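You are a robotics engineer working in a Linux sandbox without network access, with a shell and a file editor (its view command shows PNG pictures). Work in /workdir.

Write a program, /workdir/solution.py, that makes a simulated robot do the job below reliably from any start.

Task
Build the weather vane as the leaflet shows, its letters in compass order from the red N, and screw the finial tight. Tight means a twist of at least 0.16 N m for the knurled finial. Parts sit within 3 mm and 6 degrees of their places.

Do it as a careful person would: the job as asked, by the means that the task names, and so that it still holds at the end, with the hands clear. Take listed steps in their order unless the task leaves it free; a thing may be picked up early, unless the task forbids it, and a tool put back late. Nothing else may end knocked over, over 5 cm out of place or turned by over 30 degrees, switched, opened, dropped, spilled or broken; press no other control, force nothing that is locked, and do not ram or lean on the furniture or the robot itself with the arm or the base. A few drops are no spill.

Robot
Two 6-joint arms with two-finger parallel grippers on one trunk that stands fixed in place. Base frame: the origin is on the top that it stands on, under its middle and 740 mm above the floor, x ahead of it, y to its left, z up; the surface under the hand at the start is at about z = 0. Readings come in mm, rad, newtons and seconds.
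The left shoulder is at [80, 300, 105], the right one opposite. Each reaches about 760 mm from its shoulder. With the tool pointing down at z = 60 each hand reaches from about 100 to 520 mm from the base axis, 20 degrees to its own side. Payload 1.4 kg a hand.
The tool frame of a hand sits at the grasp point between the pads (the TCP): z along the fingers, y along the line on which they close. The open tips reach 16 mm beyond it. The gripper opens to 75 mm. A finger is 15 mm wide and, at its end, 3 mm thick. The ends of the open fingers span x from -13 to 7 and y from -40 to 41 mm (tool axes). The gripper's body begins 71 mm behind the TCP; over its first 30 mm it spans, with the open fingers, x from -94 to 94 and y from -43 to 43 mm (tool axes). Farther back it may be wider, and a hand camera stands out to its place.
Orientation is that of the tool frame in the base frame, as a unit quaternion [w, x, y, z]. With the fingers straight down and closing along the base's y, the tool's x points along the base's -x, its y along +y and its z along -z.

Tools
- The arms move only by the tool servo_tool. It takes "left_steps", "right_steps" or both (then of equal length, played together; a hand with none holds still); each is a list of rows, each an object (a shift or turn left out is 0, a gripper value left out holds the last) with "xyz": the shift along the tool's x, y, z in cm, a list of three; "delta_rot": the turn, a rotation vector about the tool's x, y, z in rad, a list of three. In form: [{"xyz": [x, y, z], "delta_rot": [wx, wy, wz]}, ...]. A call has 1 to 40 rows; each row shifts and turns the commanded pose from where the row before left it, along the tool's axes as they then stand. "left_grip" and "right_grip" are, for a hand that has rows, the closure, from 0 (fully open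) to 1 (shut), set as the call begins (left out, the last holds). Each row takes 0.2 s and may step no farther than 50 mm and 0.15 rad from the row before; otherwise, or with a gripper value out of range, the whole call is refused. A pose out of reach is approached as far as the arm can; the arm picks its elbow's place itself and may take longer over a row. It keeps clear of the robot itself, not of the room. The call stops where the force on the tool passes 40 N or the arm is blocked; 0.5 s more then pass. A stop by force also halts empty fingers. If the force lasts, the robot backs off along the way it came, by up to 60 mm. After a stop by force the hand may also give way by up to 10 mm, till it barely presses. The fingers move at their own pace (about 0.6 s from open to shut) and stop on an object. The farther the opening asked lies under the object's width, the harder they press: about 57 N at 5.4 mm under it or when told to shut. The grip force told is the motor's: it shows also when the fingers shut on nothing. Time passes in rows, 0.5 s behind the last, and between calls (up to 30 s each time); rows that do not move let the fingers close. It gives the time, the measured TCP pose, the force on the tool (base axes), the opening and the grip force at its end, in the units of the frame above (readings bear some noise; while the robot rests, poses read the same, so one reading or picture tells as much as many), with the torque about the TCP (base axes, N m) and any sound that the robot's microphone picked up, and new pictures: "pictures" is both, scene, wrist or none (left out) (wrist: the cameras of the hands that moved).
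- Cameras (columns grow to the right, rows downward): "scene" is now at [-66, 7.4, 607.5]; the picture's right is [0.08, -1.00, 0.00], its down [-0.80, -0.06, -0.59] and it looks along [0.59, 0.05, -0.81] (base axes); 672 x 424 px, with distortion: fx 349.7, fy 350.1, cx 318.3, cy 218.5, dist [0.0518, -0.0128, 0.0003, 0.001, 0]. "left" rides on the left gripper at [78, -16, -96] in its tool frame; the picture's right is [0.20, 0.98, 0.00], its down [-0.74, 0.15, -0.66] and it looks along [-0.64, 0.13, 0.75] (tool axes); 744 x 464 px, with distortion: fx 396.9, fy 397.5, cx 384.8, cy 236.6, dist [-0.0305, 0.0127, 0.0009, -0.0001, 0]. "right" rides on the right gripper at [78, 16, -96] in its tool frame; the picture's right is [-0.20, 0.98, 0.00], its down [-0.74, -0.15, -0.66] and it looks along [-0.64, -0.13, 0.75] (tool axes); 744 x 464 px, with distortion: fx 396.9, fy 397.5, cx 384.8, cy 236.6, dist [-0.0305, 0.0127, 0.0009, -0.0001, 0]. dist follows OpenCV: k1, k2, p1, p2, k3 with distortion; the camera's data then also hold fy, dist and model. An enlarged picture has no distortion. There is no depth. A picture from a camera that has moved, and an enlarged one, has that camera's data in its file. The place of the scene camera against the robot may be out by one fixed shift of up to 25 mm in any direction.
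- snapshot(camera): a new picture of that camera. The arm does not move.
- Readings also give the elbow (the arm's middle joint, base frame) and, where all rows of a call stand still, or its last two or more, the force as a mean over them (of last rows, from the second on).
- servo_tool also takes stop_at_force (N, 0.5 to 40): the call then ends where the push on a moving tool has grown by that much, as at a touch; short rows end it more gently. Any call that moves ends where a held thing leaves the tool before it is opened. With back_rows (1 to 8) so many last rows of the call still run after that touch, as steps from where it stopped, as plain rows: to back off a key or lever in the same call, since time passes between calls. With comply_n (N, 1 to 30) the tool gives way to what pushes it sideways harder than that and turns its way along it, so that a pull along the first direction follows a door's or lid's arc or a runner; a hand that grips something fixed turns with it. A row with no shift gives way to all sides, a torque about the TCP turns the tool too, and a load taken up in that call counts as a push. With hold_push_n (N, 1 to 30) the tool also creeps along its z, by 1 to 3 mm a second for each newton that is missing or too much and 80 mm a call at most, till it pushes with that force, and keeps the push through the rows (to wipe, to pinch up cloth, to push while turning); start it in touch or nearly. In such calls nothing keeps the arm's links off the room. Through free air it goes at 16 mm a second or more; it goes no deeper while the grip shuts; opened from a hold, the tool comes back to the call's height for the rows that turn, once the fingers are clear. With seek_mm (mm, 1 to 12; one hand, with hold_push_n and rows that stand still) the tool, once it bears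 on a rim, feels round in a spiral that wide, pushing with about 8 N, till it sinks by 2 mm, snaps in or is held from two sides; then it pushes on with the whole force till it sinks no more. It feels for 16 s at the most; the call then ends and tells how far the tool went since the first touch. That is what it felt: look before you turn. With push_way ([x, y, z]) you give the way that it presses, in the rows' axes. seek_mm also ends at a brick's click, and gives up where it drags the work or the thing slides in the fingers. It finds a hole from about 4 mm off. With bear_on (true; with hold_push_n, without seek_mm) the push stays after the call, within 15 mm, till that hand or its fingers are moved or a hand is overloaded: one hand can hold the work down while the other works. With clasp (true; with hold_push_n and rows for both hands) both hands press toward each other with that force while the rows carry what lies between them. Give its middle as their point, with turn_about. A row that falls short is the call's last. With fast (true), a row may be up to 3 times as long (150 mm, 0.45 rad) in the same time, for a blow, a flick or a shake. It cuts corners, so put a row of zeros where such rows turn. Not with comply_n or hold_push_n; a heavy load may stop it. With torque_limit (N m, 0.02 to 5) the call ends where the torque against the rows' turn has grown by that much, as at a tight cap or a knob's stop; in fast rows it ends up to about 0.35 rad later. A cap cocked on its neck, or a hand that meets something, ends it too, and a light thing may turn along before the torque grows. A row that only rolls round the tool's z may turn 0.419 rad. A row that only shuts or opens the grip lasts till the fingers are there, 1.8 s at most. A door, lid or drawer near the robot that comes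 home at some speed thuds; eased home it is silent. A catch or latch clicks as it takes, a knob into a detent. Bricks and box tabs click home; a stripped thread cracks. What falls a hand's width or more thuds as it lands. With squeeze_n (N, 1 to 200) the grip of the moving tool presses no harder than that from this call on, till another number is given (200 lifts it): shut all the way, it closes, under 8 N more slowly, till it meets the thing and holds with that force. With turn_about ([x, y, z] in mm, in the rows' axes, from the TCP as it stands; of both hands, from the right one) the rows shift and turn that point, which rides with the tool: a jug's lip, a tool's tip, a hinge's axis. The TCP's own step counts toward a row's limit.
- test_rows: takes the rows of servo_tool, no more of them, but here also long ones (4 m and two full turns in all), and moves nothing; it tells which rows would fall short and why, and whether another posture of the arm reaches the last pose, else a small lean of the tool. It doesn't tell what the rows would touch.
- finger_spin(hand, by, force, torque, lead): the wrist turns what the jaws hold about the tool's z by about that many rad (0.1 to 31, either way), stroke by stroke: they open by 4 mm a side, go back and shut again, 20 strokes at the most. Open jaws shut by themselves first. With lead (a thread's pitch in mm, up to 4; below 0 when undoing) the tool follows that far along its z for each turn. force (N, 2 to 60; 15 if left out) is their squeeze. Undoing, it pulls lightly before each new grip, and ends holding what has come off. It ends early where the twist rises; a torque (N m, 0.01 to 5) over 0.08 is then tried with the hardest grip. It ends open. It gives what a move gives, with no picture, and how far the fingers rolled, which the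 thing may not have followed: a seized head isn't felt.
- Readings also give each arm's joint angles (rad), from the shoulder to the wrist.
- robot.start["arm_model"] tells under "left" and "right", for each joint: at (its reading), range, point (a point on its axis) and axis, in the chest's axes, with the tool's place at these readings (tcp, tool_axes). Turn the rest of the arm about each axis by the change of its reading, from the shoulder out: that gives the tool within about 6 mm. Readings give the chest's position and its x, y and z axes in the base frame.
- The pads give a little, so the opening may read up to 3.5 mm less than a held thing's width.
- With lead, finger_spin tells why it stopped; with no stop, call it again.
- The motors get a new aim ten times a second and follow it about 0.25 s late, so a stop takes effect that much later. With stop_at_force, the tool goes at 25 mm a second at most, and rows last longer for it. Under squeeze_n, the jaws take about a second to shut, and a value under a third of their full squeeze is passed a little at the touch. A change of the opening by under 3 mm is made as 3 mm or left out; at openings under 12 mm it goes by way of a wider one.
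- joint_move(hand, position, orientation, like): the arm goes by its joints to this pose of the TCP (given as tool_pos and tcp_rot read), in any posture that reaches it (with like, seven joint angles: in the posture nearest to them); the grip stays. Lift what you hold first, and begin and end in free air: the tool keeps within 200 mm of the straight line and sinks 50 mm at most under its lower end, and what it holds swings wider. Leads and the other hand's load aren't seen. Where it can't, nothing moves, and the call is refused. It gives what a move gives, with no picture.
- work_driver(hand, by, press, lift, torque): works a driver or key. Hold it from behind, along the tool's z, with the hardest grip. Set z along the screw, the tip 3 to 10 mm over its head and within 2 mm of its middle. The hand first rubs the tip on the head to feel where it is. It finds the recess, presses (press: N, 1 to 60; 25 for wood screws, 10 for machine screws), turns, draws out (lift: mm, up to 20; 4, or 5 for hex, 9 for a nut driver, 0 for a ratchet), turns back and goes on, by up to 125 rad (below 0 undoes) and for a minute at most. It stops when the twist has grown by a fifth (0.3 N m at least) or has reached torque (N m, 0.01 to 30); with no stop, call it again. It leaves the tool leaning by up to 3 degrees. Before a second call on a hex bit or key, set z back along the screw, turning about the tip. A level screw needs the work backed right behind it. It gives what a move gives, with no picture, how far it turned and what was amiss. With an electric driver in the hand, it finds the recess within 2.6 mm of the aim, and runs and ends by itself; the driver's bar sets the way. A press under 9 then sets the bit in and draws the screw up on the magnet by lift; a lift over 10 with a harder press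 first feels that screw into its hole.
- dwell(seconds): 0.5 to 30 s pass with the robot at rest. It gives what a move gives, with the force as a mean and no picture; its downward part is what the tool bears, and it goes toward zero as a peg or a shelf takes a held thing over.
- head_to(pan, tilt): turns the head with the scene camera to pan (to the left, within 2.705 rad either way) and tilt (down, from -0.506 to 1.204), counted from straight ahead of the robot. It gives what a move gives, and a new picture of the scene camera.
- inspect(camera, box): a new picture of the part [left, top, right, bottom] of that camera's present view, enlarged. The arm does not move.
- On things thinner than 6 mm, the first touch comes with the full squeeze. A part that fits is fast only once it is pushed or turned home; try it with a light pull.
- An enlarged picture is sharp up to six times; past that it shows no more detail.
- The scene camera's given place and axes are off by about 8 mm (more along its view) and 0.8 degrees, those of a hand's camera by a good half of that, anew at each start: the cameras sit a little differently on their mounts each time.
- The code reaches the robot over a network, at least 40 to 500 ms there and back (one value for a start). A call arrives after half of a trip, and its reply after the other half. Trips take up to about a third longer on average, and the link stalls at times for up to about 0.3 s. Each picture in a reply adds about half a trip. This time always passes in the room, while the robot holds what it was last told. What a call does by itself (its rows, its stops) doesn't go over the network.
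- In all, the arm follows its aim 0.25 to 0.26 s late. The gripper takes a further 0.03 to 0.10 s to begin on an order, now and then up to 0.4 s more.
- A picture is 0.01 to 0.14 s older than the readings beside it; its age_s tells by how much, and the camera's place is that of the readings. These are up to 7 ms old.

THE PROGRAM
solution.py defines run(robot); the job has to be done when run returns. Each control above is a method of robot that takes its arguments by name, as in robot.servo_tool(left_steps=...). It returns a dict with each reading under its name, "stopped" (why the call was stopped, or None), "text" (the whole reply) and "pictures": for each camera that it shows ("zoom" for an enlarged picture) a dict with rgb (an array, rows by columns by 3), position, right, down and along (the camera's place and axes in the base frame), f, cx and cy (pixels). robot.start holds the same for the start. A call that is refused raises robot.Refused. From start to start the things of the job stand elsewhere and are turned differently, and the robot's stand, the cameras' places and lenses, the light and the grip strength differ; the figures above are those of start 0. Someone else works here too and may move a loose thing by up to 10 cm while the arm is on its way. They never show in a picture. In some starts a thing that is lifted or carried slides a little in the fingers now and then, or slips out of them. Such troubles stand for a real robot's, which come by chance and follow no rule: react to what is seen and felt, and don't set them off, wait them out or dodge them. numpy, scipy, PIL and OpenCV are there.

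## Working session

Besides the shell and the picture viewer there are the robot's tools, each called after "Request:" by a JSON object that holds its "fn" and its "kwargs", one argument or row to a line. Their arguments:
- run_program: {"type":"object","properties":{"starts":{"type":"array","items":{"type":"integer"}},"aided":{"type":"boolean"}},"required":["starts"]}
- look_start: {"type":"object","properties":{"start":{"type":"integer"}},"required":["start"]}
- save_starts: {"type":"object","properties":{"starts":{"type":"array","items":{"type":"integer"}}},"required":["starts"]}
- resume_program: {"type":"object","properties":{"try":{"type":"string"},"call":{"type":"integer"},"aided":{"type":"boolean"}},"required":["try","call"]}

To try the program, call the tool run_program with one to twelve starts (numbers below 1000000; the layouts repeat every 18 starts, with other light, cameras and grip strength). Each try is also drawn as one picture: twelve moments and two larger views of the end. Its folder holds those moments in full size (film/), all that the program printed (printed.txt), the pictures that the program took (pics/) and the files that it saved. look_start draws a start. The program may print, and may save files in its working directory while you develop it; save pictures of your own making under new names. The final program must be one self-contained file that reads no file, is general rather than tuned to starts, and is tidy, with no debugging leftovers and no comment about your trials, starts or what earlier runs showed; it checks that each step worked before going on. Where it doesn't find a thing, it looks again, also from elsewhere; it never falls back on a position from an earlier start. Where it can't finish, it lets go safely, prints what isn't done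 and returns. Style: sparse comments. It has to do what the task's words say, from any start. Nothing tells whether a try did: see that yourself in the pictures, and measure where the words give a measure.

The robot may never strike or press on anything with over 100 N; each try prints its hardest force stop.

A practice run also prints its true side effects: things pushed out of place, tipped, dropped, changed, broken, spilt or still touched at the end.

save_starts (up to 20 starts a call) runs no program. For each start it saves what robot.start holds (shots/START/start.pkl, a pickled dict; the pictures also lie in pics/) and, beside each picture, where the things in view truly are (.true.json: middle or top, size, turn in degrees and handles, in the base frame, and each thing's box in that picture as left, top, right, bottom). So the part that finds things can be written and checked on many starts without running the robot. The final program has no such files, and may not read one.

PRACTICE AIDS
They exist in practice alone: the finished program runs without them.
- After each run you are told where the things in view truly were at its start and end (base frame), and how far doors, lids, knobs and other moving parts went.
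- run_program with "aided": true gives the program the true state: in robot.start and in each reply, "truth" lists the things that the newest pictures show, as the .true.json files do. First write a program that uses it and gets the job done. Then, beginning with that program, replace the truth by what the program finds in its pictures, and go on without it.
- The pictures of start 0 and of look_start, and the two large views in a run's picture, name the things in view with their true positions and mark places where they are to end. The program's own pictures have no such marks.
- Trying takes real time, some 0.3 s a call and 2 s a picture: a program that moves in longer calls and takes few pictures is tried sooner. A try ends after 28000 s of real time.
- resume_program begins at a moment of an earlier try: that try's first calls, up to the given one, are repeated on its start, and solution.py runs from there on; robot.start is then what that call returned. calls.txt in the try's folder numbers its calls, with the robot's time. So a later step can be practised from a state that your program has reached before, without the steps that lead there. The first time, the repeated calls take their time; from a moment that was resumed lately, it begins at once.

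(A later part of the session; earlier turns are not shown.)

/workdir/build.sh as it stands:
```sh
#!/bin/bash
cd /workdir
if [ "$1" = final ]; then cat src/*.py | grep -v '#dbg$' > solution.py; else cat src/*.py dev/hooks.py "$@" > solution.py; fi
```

```bash
cd /workdir && ./build.sh && python3 -c "import solution" && python3 -m pyflakes solution.py 2>&1 | head; rm -rf runs/037*/pics runs/037*/m runs/038*/pics runs/038*/m
```

```text
python3.13: No module named pyflakes
```

Request:
{"fn": "run_program", "kwargs": {
  "starts": [68,71,72,73,74,77]
}}

```text
start 68: the program ran to its end; ended at 1763 s after 1227 calls; force stops 0; side effects: none; picture: runs/040_start68/film.png
truly, at the start (base frame, mm): weather vane foot middle [250.0, -113.0, 126.0], turned 75.0 degrees; long sleeve middle [185.0, -229.0, 25.0], turned -18.0 degrees; four-way hub middle [386.0, -111.0, 11.0], turned 17.0 degrees; north letter middle [309.0, 190.0, 44.0], turned 71.0 degrees; east letter middle [188.0, 230.0, 44.0], turned 72.0 degrees; south letter middle [370.0, 169.0, 44.0], turned 72.0 degrees; west letter middle [248.0, 210.0, 44.0], turned 72.0 degrees; long sleeve middle [318.0, 62.0, 25.0], turned -63.0 degrees; three-way hub middle [525.0, -169.0, 11.0], turned 36.0 degrees; wind cup middle [204.0, -371.0, 9.0], turned 155.0 degrees; wind cup middle [537.0, -502.0, 9.0], turned -34.0 degrees; wind cup middle [610.0, -298.0, 9.0], turned 34.0 degrees; brass sleeve middle [370.0, -185.0, 20.0], turned 174.0 degrees; copper fish pointer middle [326.0, -491.0, 16.0], turned 179.0 degrees; knurled finial middle [395.0, -29.0, 14.0], turned -162.0 degrees; wind cup rack middle [395.0, -390.0, 22.0], turned -90.0 degrees
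truly, at the end (base frame, mm): weather vane foot middle [250.0, -113.0, 126.0], turned 75.0 degrees; long sleeve middle [250.0, -113.0, 127.0], turned -65.0 degrees; four-way hub middle [251.0, -113.0, 91.0], turned -124.0 degrees; north letter middle [200.0, -78.0, 114.0], turned 146.0 degrees; east letter middle [285.0, -63.0, 114.0], turned 56.0 degrees; south letter middle [300.0, -147.0, 114.0], turned -34.0 degrees; west letter middle [216.0, -163.0, 114.0], turned -124.0 degrees; long sleeve middle [251.0, -113.0, 55.0], turned -142.0 degrees; three-way hub middle [255.0, -113.0, 163.0], turned -5.0 degrees; wind cup middle [213.0, -156.0, 178.0], turned -125.0 degrees; wind cup middle [232.0, -59.0, 178.0], turned 115.0 degrees; wind cup middle [307.0, -123.0, 178.0], turned -5.0 degrees; brass sleeve middle [251.0, -113.0, 194.0], turned 110.0 degrees; copper fish pointer middle [255.0, -107.0, 227.0], turned -135.0 degrees; knurled finial middle [250.0, -113.0, 263.0], turned 162.0 degrees
The weather vane is built and its finial is tight.

start 71: the program ran to its end; ended at 1961 s after 1359 calls; force stops 0; side effects: none; picture: runs/040_start71/film.png
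truly, at the start (base frame, mm): weather vane foot middle [242.0, -8.0, 126.0], turned -97.0 degrees; long sleeve middle [474.0, 109.0, 25.0], turned 74.0 degrees; four-way hub middle [501.0, 26.0, 11.0], turned 83.0 degrees; north letter middle [436.0, 312.0, 44.0], turned 95.0 degrees; east letter middle [308.0, 302.0, 44.0], turned 95.0 degrees; south letter middle [500.0, 317.0, 44.0], turned 95.0 degrees; west letter middle [372.0, 307.0, 44.0], turned 95.0 degrees; long sleeve middle [214.0, 313.0, 25.0], turned -30.0 degrees; three-way hub middle [598.0, -325.0, 11.0], turned 150.0 degrees; wind cup middle [500.0, -174.0, 9.0], turned 111.0 degrees; wind cup middle [256.0, -232.0, 12.0], turned 71.0 degrees; wind cup middle [449.0, -385.0, 9.0], turned -166.0 degrees; brass sleeve middle [230.0, -143.0, 20.0], turned 8.0 degrees; copper fish pointer middle [610.0, -250.0, 14.0], turned 116.0 degrees; knurled finial middle [398.0, 2.0, 14.0], turned 147.0 degrees; letter rack middle [406.0, 290.0, 16.0], turned 95.0 degrees
truly, at the end (base frame, mm): weather vane foot middle [242.0, -8.0, 126.0], turned -97.0 degrees; long sleeve middle [242.0, -7.0, 55.0], turned -20.0 degrees; four-way hub middle [242.0, -7.0, 91.0], turned -120.0 degrees; north letter middle [190.0, 23.0, 114.0], turned 150.0 degrees; east letter middle [273.0, 45.0, 114.0], turned 60.0 degrees; south letter middle [294.0, -38.0, 114.0], turned -30.0 degrees; west letter middle [211.0, -60.0, 114.0], turned -120.0 degrees; long sleeve middle [242.0, -8.0, 127.0], turned -48.0 degrees; three-way hub middle [242.0, -11.0, 163.0], turned -83.0 degrees; wind cup middle [290.0, 23.0, 178.0], turned 37.0 degrees; wind cup middle [191.0, 19.0, 178.0], turned 157.0 degrees; wind cup middle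 [244.0, -64.0, 178.0], turned -83.0 degrees; brass sleeve middle [242.0, -7.0, 194.0], turned 18.0 degrees; copper fish pointer middle [241.0, -1.0, 227.0], turned -78.0 degrees; knurled finial middle [242.0, -8.0, 263.0], turned 174.0 degrees
The weather vane is built and its finial is tight.

start 72: the program ran to its end; ended at 2579 s after 1352 calls; force stops 0; side effects: none; picture: runs/040_start72/film.png
truly, at the start (base frame, mm): weather vane foot middle [394.0, 93.0, 126.0], turned 110.0 degrees; long sleeve middle [373.0, 213.0, 25.0], turned 117.0 degrees; four-way hub middle [595.0, 72.0, 11.0], turned 19.0 degrees; north letter middle [393.0, 380.0, 44.0], turned 67.0 degrees; east letter middle [275.0, 430.0, 44.0], turned 67.0 degrees; south letter middle [452.0, 356.0, 44.0], turned 67.0 degrees; west letter middle [334.0, 405.0, 44.0], turned 67.0 degrees; long sleeve middle [152.0, 165.0, 25.0], turned -125.0 degrees; three-way hub middle [186.0, 92.0, 11.0], turned -77.0 degrees; wind cup middle [329.0, -304.0, 9.0], turned -79.0 degrees; wind cup middle [266.0, -49.0, 9.0], turned -25.0 degrees; wind cup middle [476.0, -160.0, 29.0], turned -133.0 degrees; brass sleeve middle [518.0, 103.0, 20.0], turned -14.0 degrees; copper fish pointer middle [524.0, -289.0, 16.0], turned 171.0 degrees; knurled finial middle [109.0, -124.0, 14.0], turned 162.0 degrees; letter rack middle [356.0, 375.0, 16.0], turned 67.0 degrees
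truly, at the end (base frame, mm): weather vane foot middle [394.0, 93.0, 126.0], turned 109.0 degrees; long sleeve middle [394.0, 93.0, 55.0], turned 98.0 degrees; four-way hub middle [394.0, 93.0, 91.0], turned 153.0 degrees; north letter middle [366.0, 39.0, 114.0], turned -117.0 degrees; east letter middle [341.0, 121.0, 114.0], turned 153.0 degrees; south letter middle [422.0, 146.0, 114.0], turned 63.0 degrees; west letter middle [448.0, 65.0, 114.0], turned -27.0 degrees; long sleeve middle [394.0, 93.0, 127.0], turned 157.0 degrees; three-way hub middle [395.0, 97.0, 163.0], turned 71.0 degrees; wind cup middle [417.0, 145.0, 178.0], turned 71.0 degrees; wind cup middle [426.0, 47.0, 178.0], turned -49.0 degrees; wind cup middle [337.0, 87.0, 178.0], turned -169.0 degrees; brass sleeve middle [394.0, 93.0, 194.0], turned -19.0 degrees; copper fish pointer middle [387.0, 94.0, 227.0], turned -8.0 degrees; knurled finial middle [394.0, 93.0, 263.0], turned -96.0 degrees; amber gift box middle [180.0, -950.0, 11.0], turned -10.0 degrees
The weather vane is built and its finial is tight.

start 73: the program ran to its end; ended at 2269 s after 1315 calls; force stops 0; side effects: none; picture: runs/040_start73/film.png
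truly, at the start (base frame, mm): weather vane foot middle [380.0, 16.0, 126.0], turned -83.0 degrees; long sleeve middle [546.0, -42.0, 25.0], turned -59.0 degrees; four-way hub middle [183.0, 66.0, 11.0], turned 79.0 degrees; north letter middle [383.0, 338.0, 44.0], turned 58.0 degrees; east letter middle [274.0, 406.0, 44.0], turned 58.0 degrees; south letter middle [437.0, 304.0, 44.0], turned 58.0 degrees; west letter middle [328.0, 372.0, 44.0], turned 58.0 degrees; long sleeve middle [610.0, 50.0, 25.0], turned -78.0 degrees; three-way hub middle [330.0, -156.0, 11.0], turned 75.0 degrees; wind cup middle [526.0, -270.0, 23.0], turned 36.0 degrees; wind cup middle [252.0, -292.0, 9.0], turned 91.0 degrees; wind cup middle [371.0, 152.0, 9.0], turned 149.0 degrees; brass sleeve middle [243.0, 32.0, 20.0], turned -160.0 degrees; copper fish pointer middle [501.0, 5.0, 16.0], turned 89.0 degrees; knurled finial middle [260.0, 171.0, 14.0], turned -2.0 degrees; wind cup rack middle [418.0, -266.0, 22.0], turned -91.0 degrees
truly, at the end (base frame, mm): weather vane foot middle [380.0, 16.0, 126.0], turned -83.0 degrees; long sleeve middle [380.0, 16.0, 55.0], turned -127.0 degrees; four-way hub middle [380.0, 16.0, 91.0], turned -136.0 degrees; north letter middle [336.0, -25.0, 114.0], turned -136.0 degrees; east letter middle [339.0, 60.0, 114.0], turned 134.0 degrees; south letter middle [424.0, 58.0, 114.0], turned 44.0 degrees; west letter middle [422.0, -28.0, 114.0], turned -46.0 degrees; long sleeve middle [380.0, 16.0, 127.0], turned -86.0 degrees; three-way hub middle [378.0, 12.0, 163.0], turned -120.0 degrees; wind cup middle [347.0, -31.0, 178.0], turned -120.0 degrees; wind cup middle [357.0, 68.0, 178.0], turned 120.0 degrees; brass sleeve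 middle [381.0, 16.0, 194.0], turned -132.0 degrees; copper fish pointer middle [387.0, 14.0, 227.0], turned 162.0 degrees; knurled finial middle [380.0, 16.0, 263.0], turned 167.0 degrees
The weather vane is built and its finial is tight.

start 74: the program ran to its end; ended at 2095 s after 1250 calls; force stops 0; side effects: none; picture: runs/040_start74/film.png
truly, at the start (base frame, mm): weather vane foot middle [220.0, 79.0, 126.0], turned 122.0 degrees; long sleeve middle [249.0, -65.0, 25.0], turned 91.0 degrees; four-way hub middle [562.0, 59.0, 11.0], turned 18.0 degrees; north letter middle [371.0, 322.0, 44.0], turned 89.0 degrees; east letter middle [243.0, 324.0, 44.0], turned 89.0 degrees; south letter middle [435.0, 321.0, 44.0], turned 89.0 degrees; west letter middle [307.0, 323.0, 44.0], turned 89.0 degrees; long sleeve middle [410.0, 140.0, 25.0], turned -177.0 degrees; three-way hub middle [231.0, -359.0, 11.0], turned -49.0 degrees; wind cup middle [243.0, -160.0, 9.0], turned 57.0 degrees; wind cup middle [407.0, -31.0, 9.0], turned -142.0 degrees; wind cup middle [360.0, -206.0, 29.0], turned -99.0 degrees; brass sleeve middle [325.0, -49.0, 20.0], turned 81.0 degrees; copper fish pointer middle [525.0, -214.0, 16.0], turned 73.0 degrees; knurled finial middle [376.0, 183.0, 14.0], turned 3.0 degrees; letter rack middle [338.0, 303.0, 16.0], turned 89.0 degrees
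truly, at the end (base frame, mm): weather vane foot middle [218.0, 79.0, 126.0], turned 120.0 degrees; long sleeve middle [219.0, 78.0, 127.0], turned 137.0 degrees; four-way hub middle [218.0, 78.0, 91.0], turned -127.0 degrees; north letter middle [170.0, 115.0, 114.0], turned 143.0 degrees; east letter middle [255.0, 126.0, 114.0], turned 53.0 degrees; south letter middle [267.0, 42.0, 114.0], turned -37.0 degrees; west letter middle [182.0, 30.0, 114.0], turned -127.0 degrees; long sleeve middle [218.0, 78.0, 55.0], turned -144.0 degrees; three-way hub middle [219.0, 82.0, 163.0], turned 79.0 degrees; wind cup middle [163.0, 65.0, 178.0], turned -161.0 degrees; wind cup middle [258.0, 37.0, 178.0], turned -41.0 degrees; wind cup middle [235.0, 133.0, 178.0], turned 79.0 degrees; brass sleeve middle [218.0, 78.0, 194.0], turned 100.0 degrees; copper fish pointer middle [212.0, 78.0, 227.0], turned 5.0 degrees; knurled finial middle [218.0, 79.0, 263.0], turned -57.0 degrees
The weather vane is built and its finial is tight.

start 77: the program ran to its end; ended at 3469 s after 1785 calls; force stops 0; side effects: none; picture: runs/040_start77/film.png
truly, at the start (base frame, mm): weather vane foot middle [340.0, 31.0, 126.0], turned -109.0 degrees; long sleeve middle [105.0, 70.0, 25.0], turned -23.0 degrees; four-way hub middle [97.0, 137.0, 11.0], turned -20.0 degrees; north letter middle [394.0, 283.0, 44.0], turned 90.0 degrees; east letter middle [266.0, 283.0, 44.0], turned 90.0 degrees; south letter middle [458.0, 282.0, 44.0], turned 90.0 degrees; west letter middle [330.0, 283.0, 44.0], turned 90.0 degrees; long sleeve middle [403.0, 184.0, 25.0], turned 4.0 degrees; three-way hub middle [167.0, -188.0, 11.0], turned -1.0 degrees; wind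 cup middle [462.0, -126.0, 9.0], turned 74.0 degrees; wind cup middle [342.0, -375.0, 9.0], turned 22.0 degrees; wind cup middle [424.0, -305.0, 11.0], turned -168.0 degrees; brass sleeve middle [357.0, 149.0, 20.0], turned 56.0 degrees; copper fish pointer middle [519.0, -127.0, 16.0], turned 73.0 degrees; knurled finial middle [206.0, -30.0, 14.0], turned -48.0 degrees; letter rack middle [362.0, 263.0, 16.0], turned 90.0 degrees
truly, at the end (base frame, mm): weather vane foot middle [340.0, 31.0, 126.0], turned -109.0 degrees; long sleeve middle [340.0, 31.0, 127.0], turned 10.0 degrees; four-way hub middle [341.0, 31.0, 91.0], turned -118.0 degrees; north letter middle [287.0, 59.0, 114.0], turned 152.0 degrees; east letter middle [369.0, 84.0, 114.0], turned 62.0 degrees; south letter middle [394.0, 3.0, 114.0], turned -28.0 degrees; west letter middle [312.0, -22.0, 114.0], turned -118.0 degrees; long sleeve middle [340.0, 31.0, 55.0], turned 58.0 degrees; three-way hub middle [336.0, 32.0, 163.0], turned -180.0 degrees; wind cup middle [283.0, 37.0, 178.0], turned -180.0 degrees; wind cup middle [364.0, -20.0, 178.0], turned -60.0 degrees; wind cup middle [373.0, 78.0, 178.0], turned 60.0 degrees; brass sleeve middle [341.0, 31.0, 194.0], turned -112.0 degrees; copper fish pointer middle [337.0, 25.0, 227.0], turned 63.0 degrees; knurled finial middle [340.0, 31.0, 263.0], turned 161.0 degrees
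The weather vane is built and its finial is tight.
```

View /workdir/runs/040_start73/film.png

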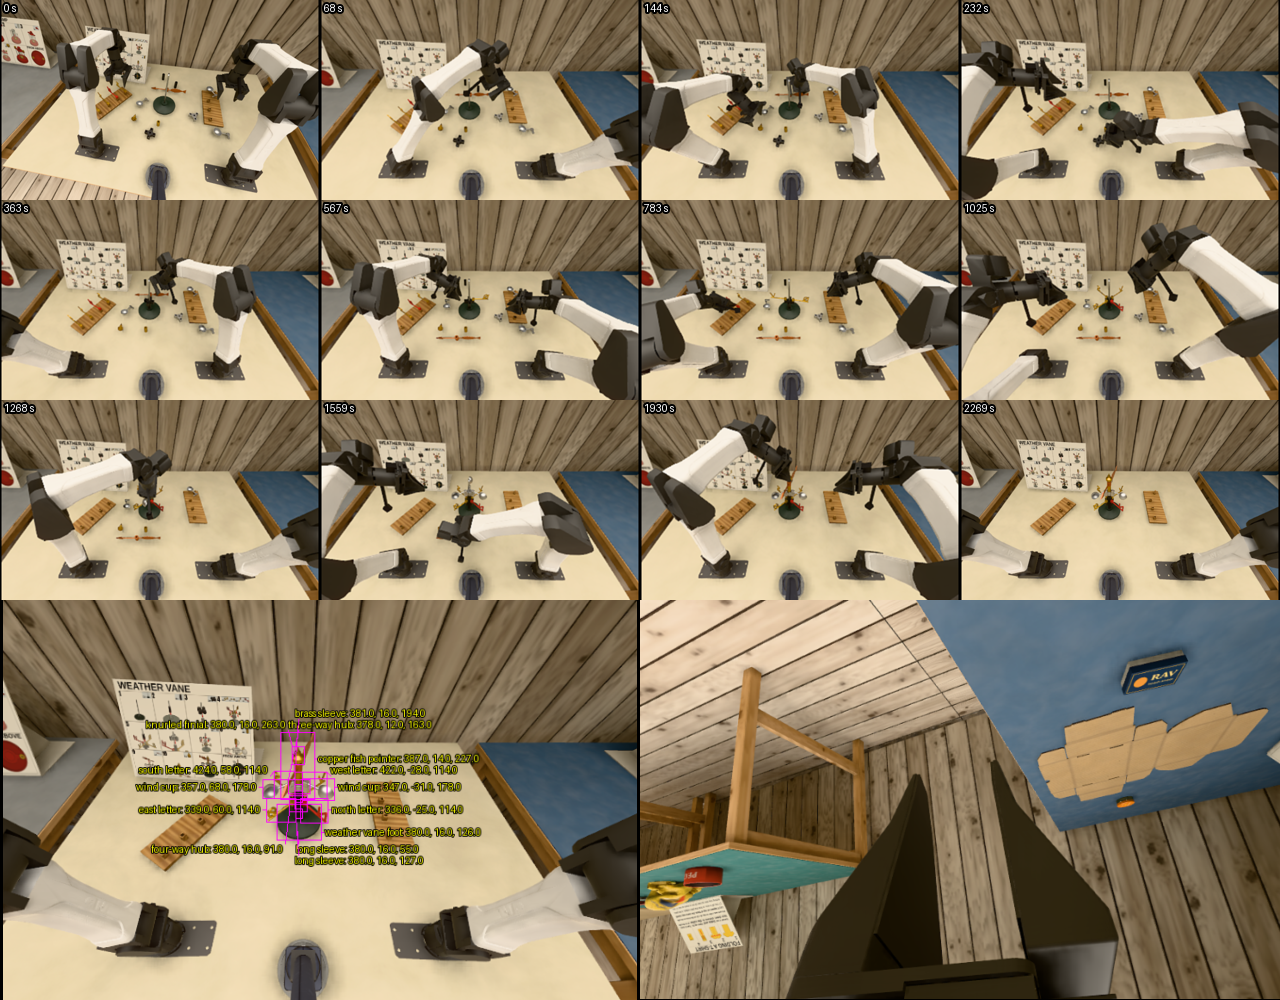

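```bash
cd /workdir; for r in runs/040*; do echo == $r; grep -E " (TROUBLE|STOP|END|RESYNC) |SHOVE" $r/log.txt | grep -v "torque grew" | cut -c1-150; done; grep -h " plant .*rack" runs/040*/log.txt | cut -c1-120 | head -50
```

```text
== runs/040_start68
670s c389 i165 STOP False [-1.39 0.37 1.44 1.02 -0.52 -1.02] [-1.28 0.13 1.78 0.68 -0.27 -0.41] (-0.07 0 -0.05) ()
670s c390 i165 TROUBLE the left arm did not get where it was sent: it was held back
2091s c1227 i435 END None 1758
== runs/040_start71
184s c50 i14 TROUBLE the wind cup is not where it was seen
331s c161 i48 TROUBLE the four-way hub is not where it was
2313s c1359 i591 END None 1955.4
== runs/040_start72
1291s c710 i278 TROUBLE the wind cup is not where it was
2626s c1352 i455 END None 2566
== runs/040_start73
378s c201 i73 TROUBLE the hand does not line up with the fish pointer
2507s c1315 i542 END None 2258.7
== runs/040_start74
204s c51 i15 TROUBLE the wind cup is not where it was seen
2355s c1250 i426 END None 2086.5
== runs/040_start77
413s c188 i66 TROUBLE the long sleeve went down beside its place
668s c337 i112 STOP stopped in row 31 (left hand): the held thing left the tool; the commanded pose is now the measured one [-1.21 0.67 1.14 1.16 0.22
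668s c338 i112 TROUBLE the left arm did not get where it was sent: stopped in row 31 (left hand): the held thing left the tool; the commanded pose is 
696s c358 i115 TROUBLE the brass sleeve is not where it was seen
724s c377 i118 TROUBLE the brass sleeve is not where it was seen
1320s c708 i263 STOP stopped in row 9 (left hand): the held thing left the tool; the commanded pose is now the measured one [-0.93 -0.57 2.52 0.66 0.8
1323s c709 i263 TROUBLE the left arm did not get where it was sent: stopped in row 9 (left hand): the held thing left the tool; the commanded pose is 
1384s c756 i276 TROUBLE the hand does not line up with the long sleeve
1875s c1022 i373 TROUBLE the wind cup is not where it was
1989s c1093 i394 TROUBLE the hand does not line up with the brass sleeve
2083s c1152 i412 TROUBLE the hand does not line up with the wind cup
2151s c1198 i425 TROUBLE the hand does not line up with the wind cup
2197s c1223 i430 RESYNC right [-5.82 27.4 -90.5 36.3 0.76 13.1] [0.45 0.64 1.23 1.19 -0.16 -1.22]
2197s c1224 i430 TROUBLE the right arm has met something
3582s c1785 i583 END None 3454.1
402s c214 i75 plant letter rack (0.86) 1058.8 [0.06 -0.22] 0.06
508s c278 i119 plant letter rack (0.88) 1102.5 [0.39 -0.02] -0.01
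597s c343 i143 plant letter rack (0.63 0.86) 1004 [-3.17 2.34] -0.66
689s c408 i165 plant cup rack (0.83) 1237.2 [0.15 0.05] 0.04
690s c409 i165 plant letter rack (0.9) 1205.9 [-0.01 -0.08] 0.01
761s c445 i183 plant letter rack (0.52 0.92) 1226.1 [1.87 1.88] -0.3
2090s c1226 i434 plant cup rack (0.82) 1237.2 [-0.01 0.01] 0
2090s c1227 i434 plant letter rack (0.91) 1266.7 [-0.02 -0.03] 0.03
199s c65 i14 plant cup rack (0.81) 1229.6 [0.01 -0.03] 0
200s c66 i14 plant letter rack (0.84) 904.3 [0.33 -0.04] 0.05
346s c177 i48 plant cup rack (0.83) 1194.5 [-0.01 -0.01] -0.01
347s c178 i48 plant letter rack (0.83) 923.1 [0.01 -0] -0.01
519s c298 i103 plant letter rack (0.87) 924.4 [0.04 -0.42] 0.11
608s c363 i142 plant letter rack (0.86) 967.9 [-0.48 0.77] 0.12
732s c437 i186 plant letter rack (0.83) 869.4 [-2.75 0.59] -0.47
873s c517 i225 plant letter rack (0.58 0.88) 1166.6 [4.49 1.65] 0.67
2312s c1358 i590 plant cup rack (0.84) 1229.6 [0.04 0.03] 0.02
2312s c1359 i590 plant letter rack (0.88) 1207.5 [-0 0.02] 0
515s c262 i109 plant letter rack (0.75) 1045.9 [-0.17 -0.22] 0.02
675s c346 i156 plant letter rack (0.77) 1132.9 [0.54 0.05] 0.23
819s c428 i182 plant letter rack (0.5 0.77) 1184.3 [3.85 -2.32] 0.62
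1038s c542 i223 plant letter rack (0.78) 1294.8 [0.36 -0.15] 0.12
1313s c728 i278 plant cup rack (0.87) 1161.1 [0.07 -0] 0.03
1314s c729 i278 plant letter rack (0.82) 1310.5 [0.04 0.01] 0.01
2624s c1351 i454 plant cup rack (0.87) 1166.8 [-0.02 -0.01] -0
2625s c1352 i454 plant letter rack (0.82) 1310.5 [-0 -0.01] -0
393s c218 i73 plant cup rack (0.82) 1117.9 [-0.18 -0.05] 0.01
394s c219 i73 plant letter rack (0.73) 1063.3 [0.16 0] 0.06
519s c297 i110 plant letter rack (0.72) 1014 [0.17 0.74] -0.34
684s c386 i159 plant letter rack (0.73) 1126.2 [-0.34 0.94] -0.19
829s c462 i205 plant letter rack (0.74) 1124 [-1.16 -0.11] -0.37
1029s c557 i267 plant letter rack (0.76) 1229.9 [1.52 -0.73] 0.31
2505s c1314 i541 plant cup rack (0.84) 1184.1 [0.43 -0.17] -0.08
2506s c1315 i541 plant letter rack (0.78) 1310.4 [0.12 -0.04] -0.04
221s c67 i15 plant letter rack (0.84) 953.9 [0.02 -0.04] 0.15
222s c68 i15 plant cup rack (0.84) 1131.8 [0.31 -0.05] 0
500s c239 i83 plant letter rack (0.54 0.82) 989.2 [0 2.04] -0.52
730s c399 i134 plant letter rack (0.81) 938.2 [-0.07 0.68] 0.14
895s c489 i173 plant letter rack (0.85) 1130.7 [1.37 1.67] -0.27
989s c553 i197 plant letter rack (0.85) 1193.6 [0.39 2.01] 0.6
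2353s c1249 i425 plant letter rack (0.88) 1239.3 [0.01 0.08] 0.01
2354s c1250 i425 plant cup rack (0.84) 1174.3 [0.05 0] 0
435s c204 i66 plant cup rack (0.87) 1202.1 [0.18 -0.04] 0.05
436s c205 i66 plant letter rack (0.88) 939.4 [0.37 0.05] 0.02
685s c355 i112 plant cup rack (0.88) 1202.1 [0.12 -0.01] 0
686s c356 i112 plant letter rack (0.88) 943.8 [0.02 -0.01] -0
713s c373 i115 plant cup rack (0.87) 1202.1 [-0.05 -0] 0
714s c374 i115 plant letter rack (0.88) 937.8 [-0.02 0] 0
742s c393 i118 plant cup rack (0.87) 1202.1 [-0.01 0] -0
742s c394 i118 plant letter rack (0.87) 937.8 [0.01 0] -0
```

```bash
cd /workdir && ls runs/040_start73/ | grep -E "^i5[0-4]" | tail -22 | tr '\n' ' '; cat dev/sh.py; python3 dev/sh.py 040_start73 $(ls runs/040_start73/ | grep locate | tail -3 | cut -c2-4 | sed 's/^0*//')
```

```text
i520_measure.jpg i521_measure.jpg i522_measure.jpg i523_measure.jpg i524_measure.jpg i525_measure.jpg i526_measure.jpg i527_measure.jpg i528_measure.jpg i529_measure.jpg i530_measure.jpg i531_measure.jpg i532_measure.jpg i533_measure.jpg i534_measure.jpg i535_measure.jpg i536_measure.jpg i537_measure.jpg i538_measure.jpg i539_measure.jpg i540_measure.jpg i541_review.jpg import sys,cv2,glob,numpy as np
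d=sys.argv[1]; ims=[]
for n in sys.argv[2:]:
    im=cv2.imread(glob.glob(f'/workdir/runs/{d}*/i{int(n):03d}_*.jpg')[0]); cv2.putText(im,n,(4,16),0,0.6,(0,0,255),2); ims.append(im)
W=max(i.shape[1] for i in ims)
out=np.vstack([np.pad(i,((0,0),(0,W-i.shape[1]),(0,0))) for i in ims])
if W>1600: out=cv2.resize(out,None,fx=1600/W,fy=1600/W,interpolation=cv2.INTER_AREA)
cv2.imwrite('/tmp/m.png',out)
```

View /tmp/m.png

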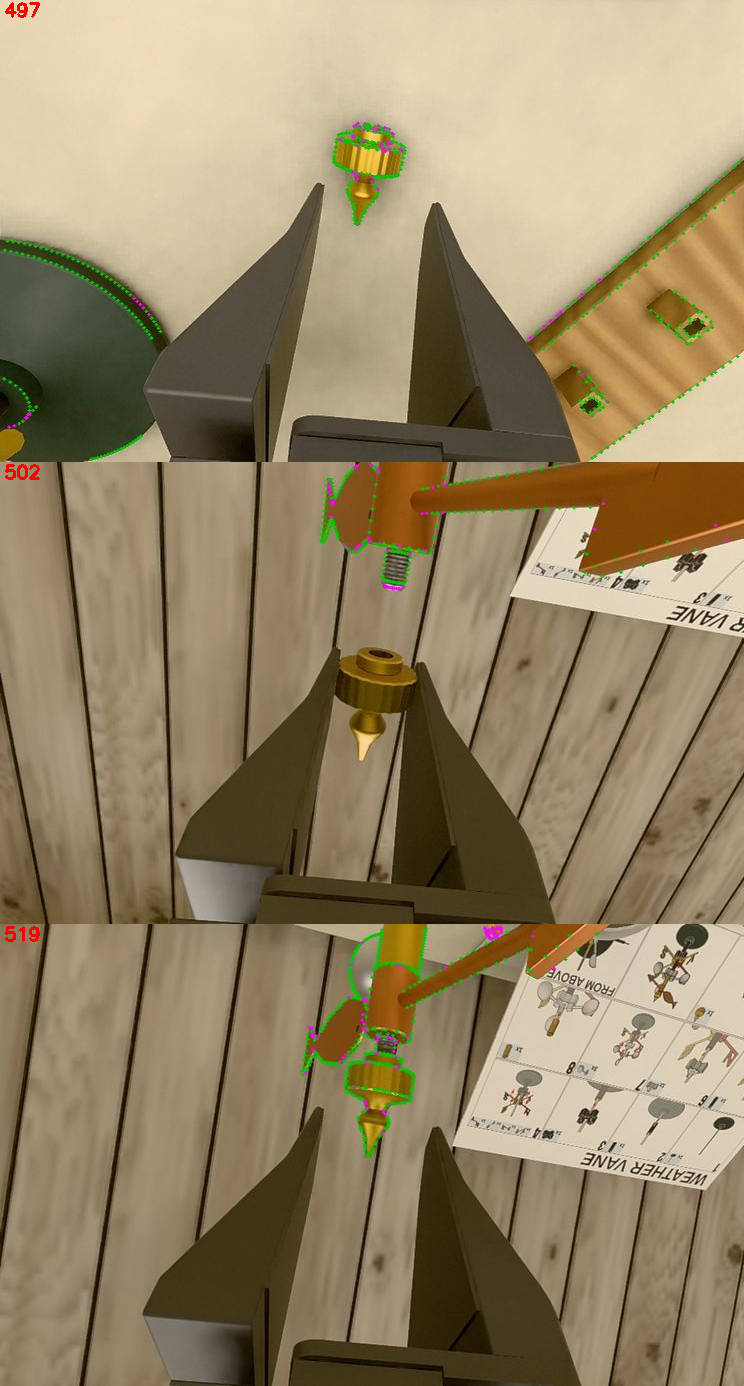

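```bash
cd /workdir && ls runs/040_start73/ | grep locate | tail -8; grep -E "locate" runs/040_start73/log.txt | tail -8; python3 - <<'EOF'
import cv2,glob,numpy as np
a=cv2.imread('/workdir/runs/040_start73/i541_review.jpg'); print(a.shape)
h,w=a.shape[:2]
a=a[0:h//2, w//2-250:w//2+250]
fs=sorted(glob.glob('/workdir/runs/040_start73/i*_locate.jpg'))[-5:-3]
ims=[a]+[cv2.imread(f) for f in fs]
H=max(i.shape[0] for i in ims)
cv2.imwrite('/tmp/m.png',np.hstack([np.pad(i,((0,H-i.shape[0]),(0,0),(0,0))) for i in ims]))
EOF
```

```text
i452_locate.jpg
i456_locate.jpg
i470_locate.jpg
i472_locate.jpg
i477_locate.jpg
i497_locate.jpg
i502_locate.jpg
i519_locate.jpg
1686s c941 i452 locate right 0.62 17 11 [2.98 0.68]
1702s c953 i456 locate right 0 1 0 [0 0]
1775s c1001 i470 locate right 0.7 7 6 [2.64 0.77]
1779s c1005 i472 locate left 0.69 14 10 [1.89 0.61]
1798s c1020 i477 locate left 0.81 3 3 [2.2 0.5]
1863s c1064 i497 locate left 0.84 3 3 [2.47 0.95]
1881s c1079 i502 locate left 0.77 2 2 [2.42 0.71]
1936s c1108 i519 locate left 0.78 6 4 [0.83 0.43]
(816, 2071, 3)
```

View /tmp/m.png

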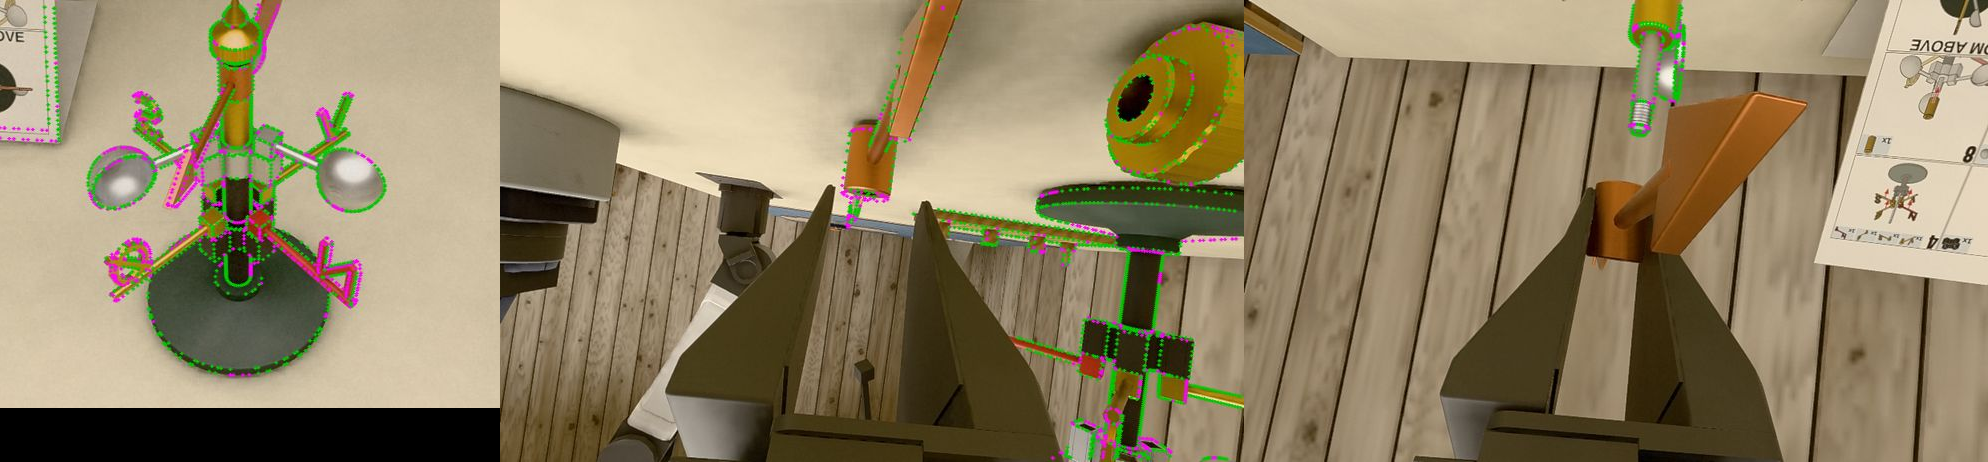

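```bash
cd /workdir && python3 dev/sh.py 040_start73 470 540
```

```text
(no output)
```

View /tmp/m.png

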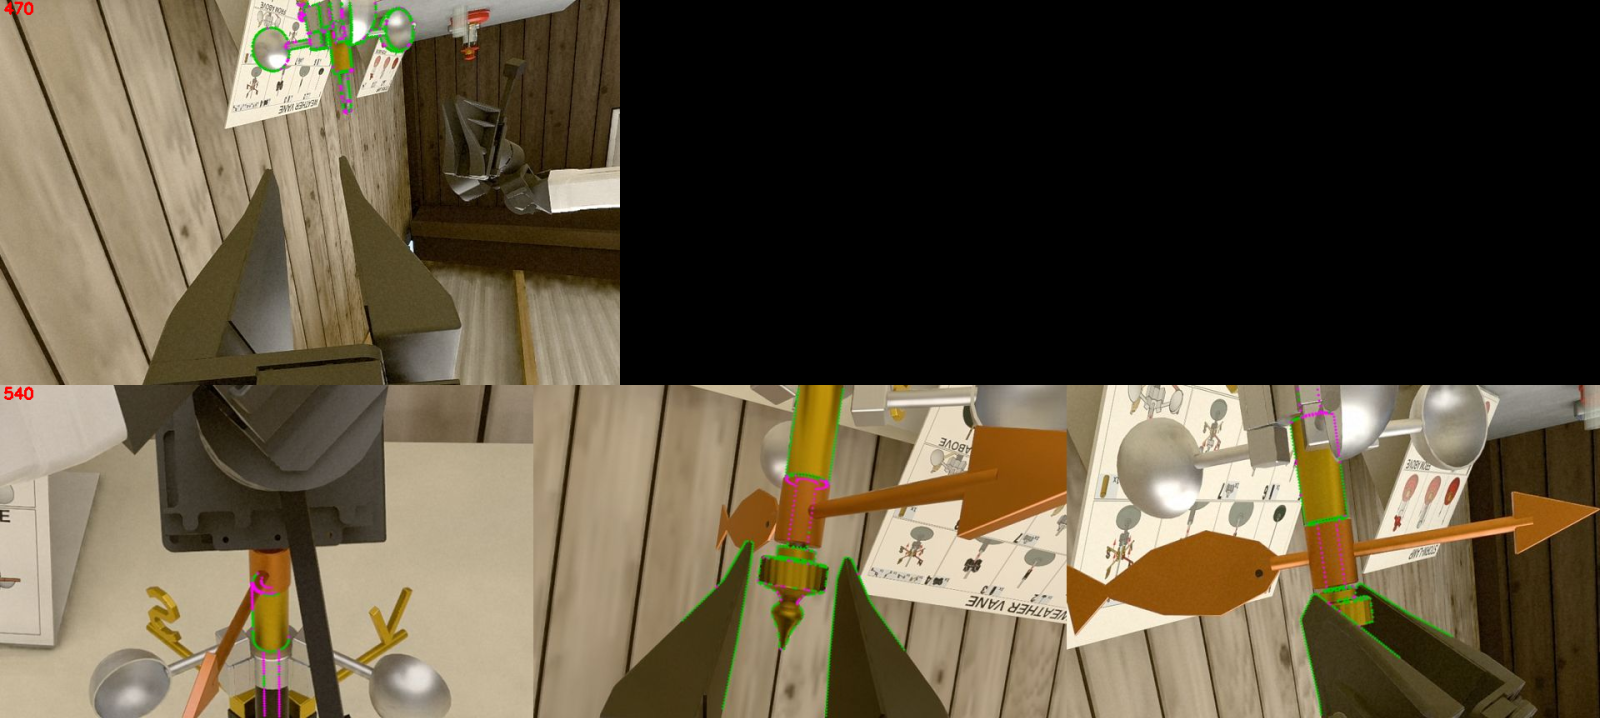

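```bash
cd /workdir && cat dev/rg.sh; W=210 dev/rg.sh 040_start68 160 166 | tail -40
```

```text
#!/bin/bash
# rg.sh RUN from to [omit]: log lines by image index
awk -v a=$2 -v b=$3 '{n=substr($3,2)+0} n>=a && n<=b' /workdir/runs/$1*/log.txt | grep -v -E " (${4:-review|CHECKPOINT}) " | cut -d' ' -f2- | cut -c1-${W:-220}
c377 i160 seated north letter 0.78 [-0.13 0.11 -0.02] [0.05 -1.12 0.26]
c377 i160 PLAN east letter left peg 13.6 6 0 165
c379 i160 locate left 0.66 14 13 [2.47 0.33]
c381 i161 locate left 0.64 14 11 [2.32 0.17]
c383 i162 turn four-way hub -1.24 941.5 -123.4
c383 i162 measure ((west l (0.87/211 0.80/214)) (four-w (0.62/357 0.69/151)) (foot (0.92/709 0.81/375)) (north  (0.77/302 0.69/392)) (south  (0.46/351 0.58/464))) ([0.03 -1.26 -1.67 0.22] [0.06 0.16 -0.03 0.82]
c383 i163 measure ((west l (0.86/211 0.82/214)) (four-w (0.63/357 0.66/152)) (foot (0.92/709 0.81/375)) (north  (0.77/302 0.69/392)) (south  (0.55/347 0.58/464))) ([0.05 -1.22 -1.63 0.22] [0.06 0.16 -0.01 0.86]
c386 i164 measure ((west l (0.91/139 0.87/221)) (four-w (0.85/355 0.70/95)) (foot (0.94/331 0.89/286)) (north  (0.89/99 0.74/342)) (south  (0.88/123 0.75/314))) ([0.68 0.36 0.38 0.2] [-0.01 0.14 -0.28 0.84] [0.
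c386 i165 pick miss [-0.13 0.65 -1.07]
c389 i165 STOP False [-1.39 0.37 1.44 1.02 -0.52 -1.02] [-1.28 0.13 1.78 0.68 -0.27 -0.41] (-0.07 0 -0.05) ()
c390 i165 TROUBLE the left arm did not get where it was sent: it was held back
c390 i165 back (5.68 5.34 4.37 4.18 3.52 3.53 2.67)
c407 i165 turn four-way hub -31 399 -163.3
c408 i165 plant cup rack (0.83) 1237.2 [0.15 0.05] 0.04
c409 i165 plant letter rack (0.9) 1205.9 [-0.01 -0.08] 0.01
c409 i166 PLAN east letter left peg 15.7 6 0 105
c411 i166 locate right 0.66 9 5 [2.38 0.19]
```

```bash
cd /workdir && sed -n '386,392p' runs/040_start68/calls.txt | cut -c1-600; W=260 dev/rg.sh 040_start68 165 165 xx | head; echo; W=230 dev/rg.sh 040_start77 55 67 | tail -42
```

```text
386 550.7 s inspect
387 552.5 s servo_tool
388 561.0 s servo_tool
389 565.8 s servo_tool
390 566.6 s joint_move
391 568.2 s servo_tool
392 576.9 s servo_tool
c386 i165 pick miss [-0.13 0.65 -1.07]
c389 i165 STOP False [-1.39 0.37 1.44 1.02 -0.52 -1.02] [-1.28 0.13 1.78 0.68 -0.27 -0.41] (-0.07 0 -0.05) ()
c390 i165 TROUBLE the left arm did not get where it was sent: it was held back
c390 i165 back (5.68 5.34 4.37 4.18 3.52 3.53 2.67)
c407 i165 turn four-way hub -31 399 -163.3
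c408 i165 plant cup rack (0.83) 1237.2 [0.15 0.05] 0.04
c409 i165 plant letter rack (0.9) 1205.9 [-0.01 -0.08] 0.01
c409 i165 review cup rack 0.84 True 1
c409 i165 review letter rack 0.9 True 0.95
c409 i165 review east letter 0.73 True 0.61

c161 i55 off [-0.92 0.29 -1.01] [-0.43 0.45 -0]
c164 i55 measure ((long s (0.64/30 0.89/125)) (foot (0.89/86 0.87/63))) ([-2.57 -0.43 0.88 0.22] [-0.07 -0.01 -0 0] [0.08 -0 -0.07 0.52])
c164 i56 measure ((long s (0.66/30 0.88/123)) (foot (0.90/90 0.89/60))) ([-3.5 -0.69 1.31 0.23] [-0.01 -0 -0 0] [-0.08 -0.03 0.16 0.18])
c164 i57 measure ((long s (0.67/30 0.88/123)) (foot (0.90/90 0.89/60))) ([-3.5 -0.7 1.31 0.23] [-0.01 -0 -0 0] [-0.08 -0.03 0.16 0.18])
c164 i58 off [1.45 -0.34 -3.43] [-0.49 0.24 -0.39]
c167 i58 measure ((long s (1.00/22 0.93/125)) (foot (1.00/60 0.94/53))) ([1.31 0.34 0.24 0.26] [-0.05 0 -0 0] [-0.07 -0.05 0.27 0.42])
c167 i59 off [-1.25 -0.4 -9.7] [-0.05 0.68 -0.1]
c170 i59 measure ((long s (1.00/17 0.92/125)) (foot (1.00/96 0.94/49))) ([0.6 -0.58 0.01 0.16] [-0.02 -0.08 -0 0] [0.42 -0.24 -0.8 0.51])
c170 i60 off [-2.28 -0.22 -10.5] [-1.58 2.56 -0.37]
c170 i60 STALL 211.5 191
c173 i60 measure ((long s (1.00/20 0.93/124)) (foot (1.00/62 1.00/49))) ([-0.11 0.78 -0.45 0.23] [-0.02 0.03 0 0] [-0.12 -0.05 0.24 0.11])
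c173 i61 off [-2.82 -0.22 -11.3] [-0.35 0.99 -0.19]
c173 i61 STALL 210.7 205.5
c176 i61 measure ((long s (1.00/15 0.91/124)) (foot (1.00/62 1.00/49))) ([0.84 -0.66 -0.04 0.16] [-0.03 -0 0 0] [-0.05 -0.01 0.2 0.06])
c176 i62 off [-3.02 -0.18 -11.5] [-0.5 1.03 -0.08]
c176 i62 STALL 210.5 204.7
c179 i62 measure ((long s (1.00/13 0.93/124)) (foot (1.00/55 1.00/51))) ([0.45 0.07 -0.99 0.12] [-0.06 0.05 0 0] [0.03 0.04 -0.05 0.16])
c179 i63 off [-3.04 0.36 -16] [-0.11 0.63 -0.4]
c182 i63 measure ((long s (0.00/0 0.92/118)) (foot (1.00/55 1.00/47))) ([1.05 -0.02 -0 0.2] [-0.03 -0.08 -0 0] [-0.02 -0.01 0 0.01])
c182 i64 off [-4.56 0.52 -23] [-0.46 1.09 -0.19]
c182 i64 STALL 199 192.5
c185 i64 measure ((long s (0.00/0 0.92/111)) (foot (1.00/48 0.83/59))) ([1.25 -0.83 0 0.24] [-0.06 0.1 -0 0] [-0.04 0.01 0.05 0.11])
c185 i65 off [-6.03 1.71 -25] [-0.46 1.15 -0.53]
c185 i65 STALL 197 193
c188 i65 measure ((long s (0.00/0 0.93/112)) (foot (0.99/46 0.70/58))) ([0.45 -1.45 0 0.11] [-0 -0.1 -0 0] [0.07 0.05 -0.2 0.06])
c188 i66 off [-6.12 3.47 -25.3] [-0.74 1.46 -1.05]
c188 i66 TROUBLE the long sleeve went down beside its place
c204 i66 plant cup rack (0.87) 1202.1 [0.18 -0.04] 0.05
c205 i66 plant letter rack (0.88) 939.4 [0.37 0.05] 0.02
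c205 i67 DELIVER slide 8.64 70
c205 i67 post left 12 3.14
c207 i67 locate left 0.56 1 1 [5.07 3.27]
```

```bash
cd /workdir && W=200 dev/rg.sh 040_start77 36 54 'review|CHECKPOINT|measure' | tail -32; python3 dev/sh.py 040_start77 52 59 62 65
```

```text
c112 i36 off [-0.35 0.86 -0.52] [-0.7 0.65 0.06]
c115 i37 off [3.03 -0.88 0.32] [-0.79 0.06 -0.08]
c117 i37 locate right 0 0 0 [0 0]
c118 i38 plant foot (0.89) 556.2 [-0.06 0.12] -0
c120 i39 off [-3.28 0.21 11.3] [-0.09 0.15 0.13]
c123 i40 off [-0.6 -0.44 5.07] [0.05 0.29 -0.35]
c126 i41 off [1.73 -0.39 0.06] [-0.76 0.59 -0.51]
c129 i42 off [-2.42 -0.27 -7.46] [0.18 0.9 -0.23]
c132 i43 off [-2.11 0.38 -7.29] [0.29 0.85 -0.11]
c134 i43 locate right 0 0 0 [0 0]
c135 i44 plant foot (0.87) 563.6 [-0.03 0.29] -0
c137 i45 off [-0.28 0.6 13.6] [-0.11 0.81 0.26]
c140 i46 off [1.42 -0.7 3.98] [0.33 0.08 0.57]
c143 i49 off [-0.18 -2.44 4.57] [0.02 0.57 0.05]
c146 i50 off [1.39 -1.34 4.85] [-0.05 -0.33 0.21]
c149 i51 off [-1.12 1.23 4.65] [-0.05 0.17 -0.85]
c152 i52 off [-1.31 0.2 4.43] [-0.23 0.27 -0.15]
c155 i53 off [-0.05 1.35 4.8] [0 0.21 -0.08]
c158 i54 off [0.43 1.21 3.89] [0.17 -0.04 0.06]
```

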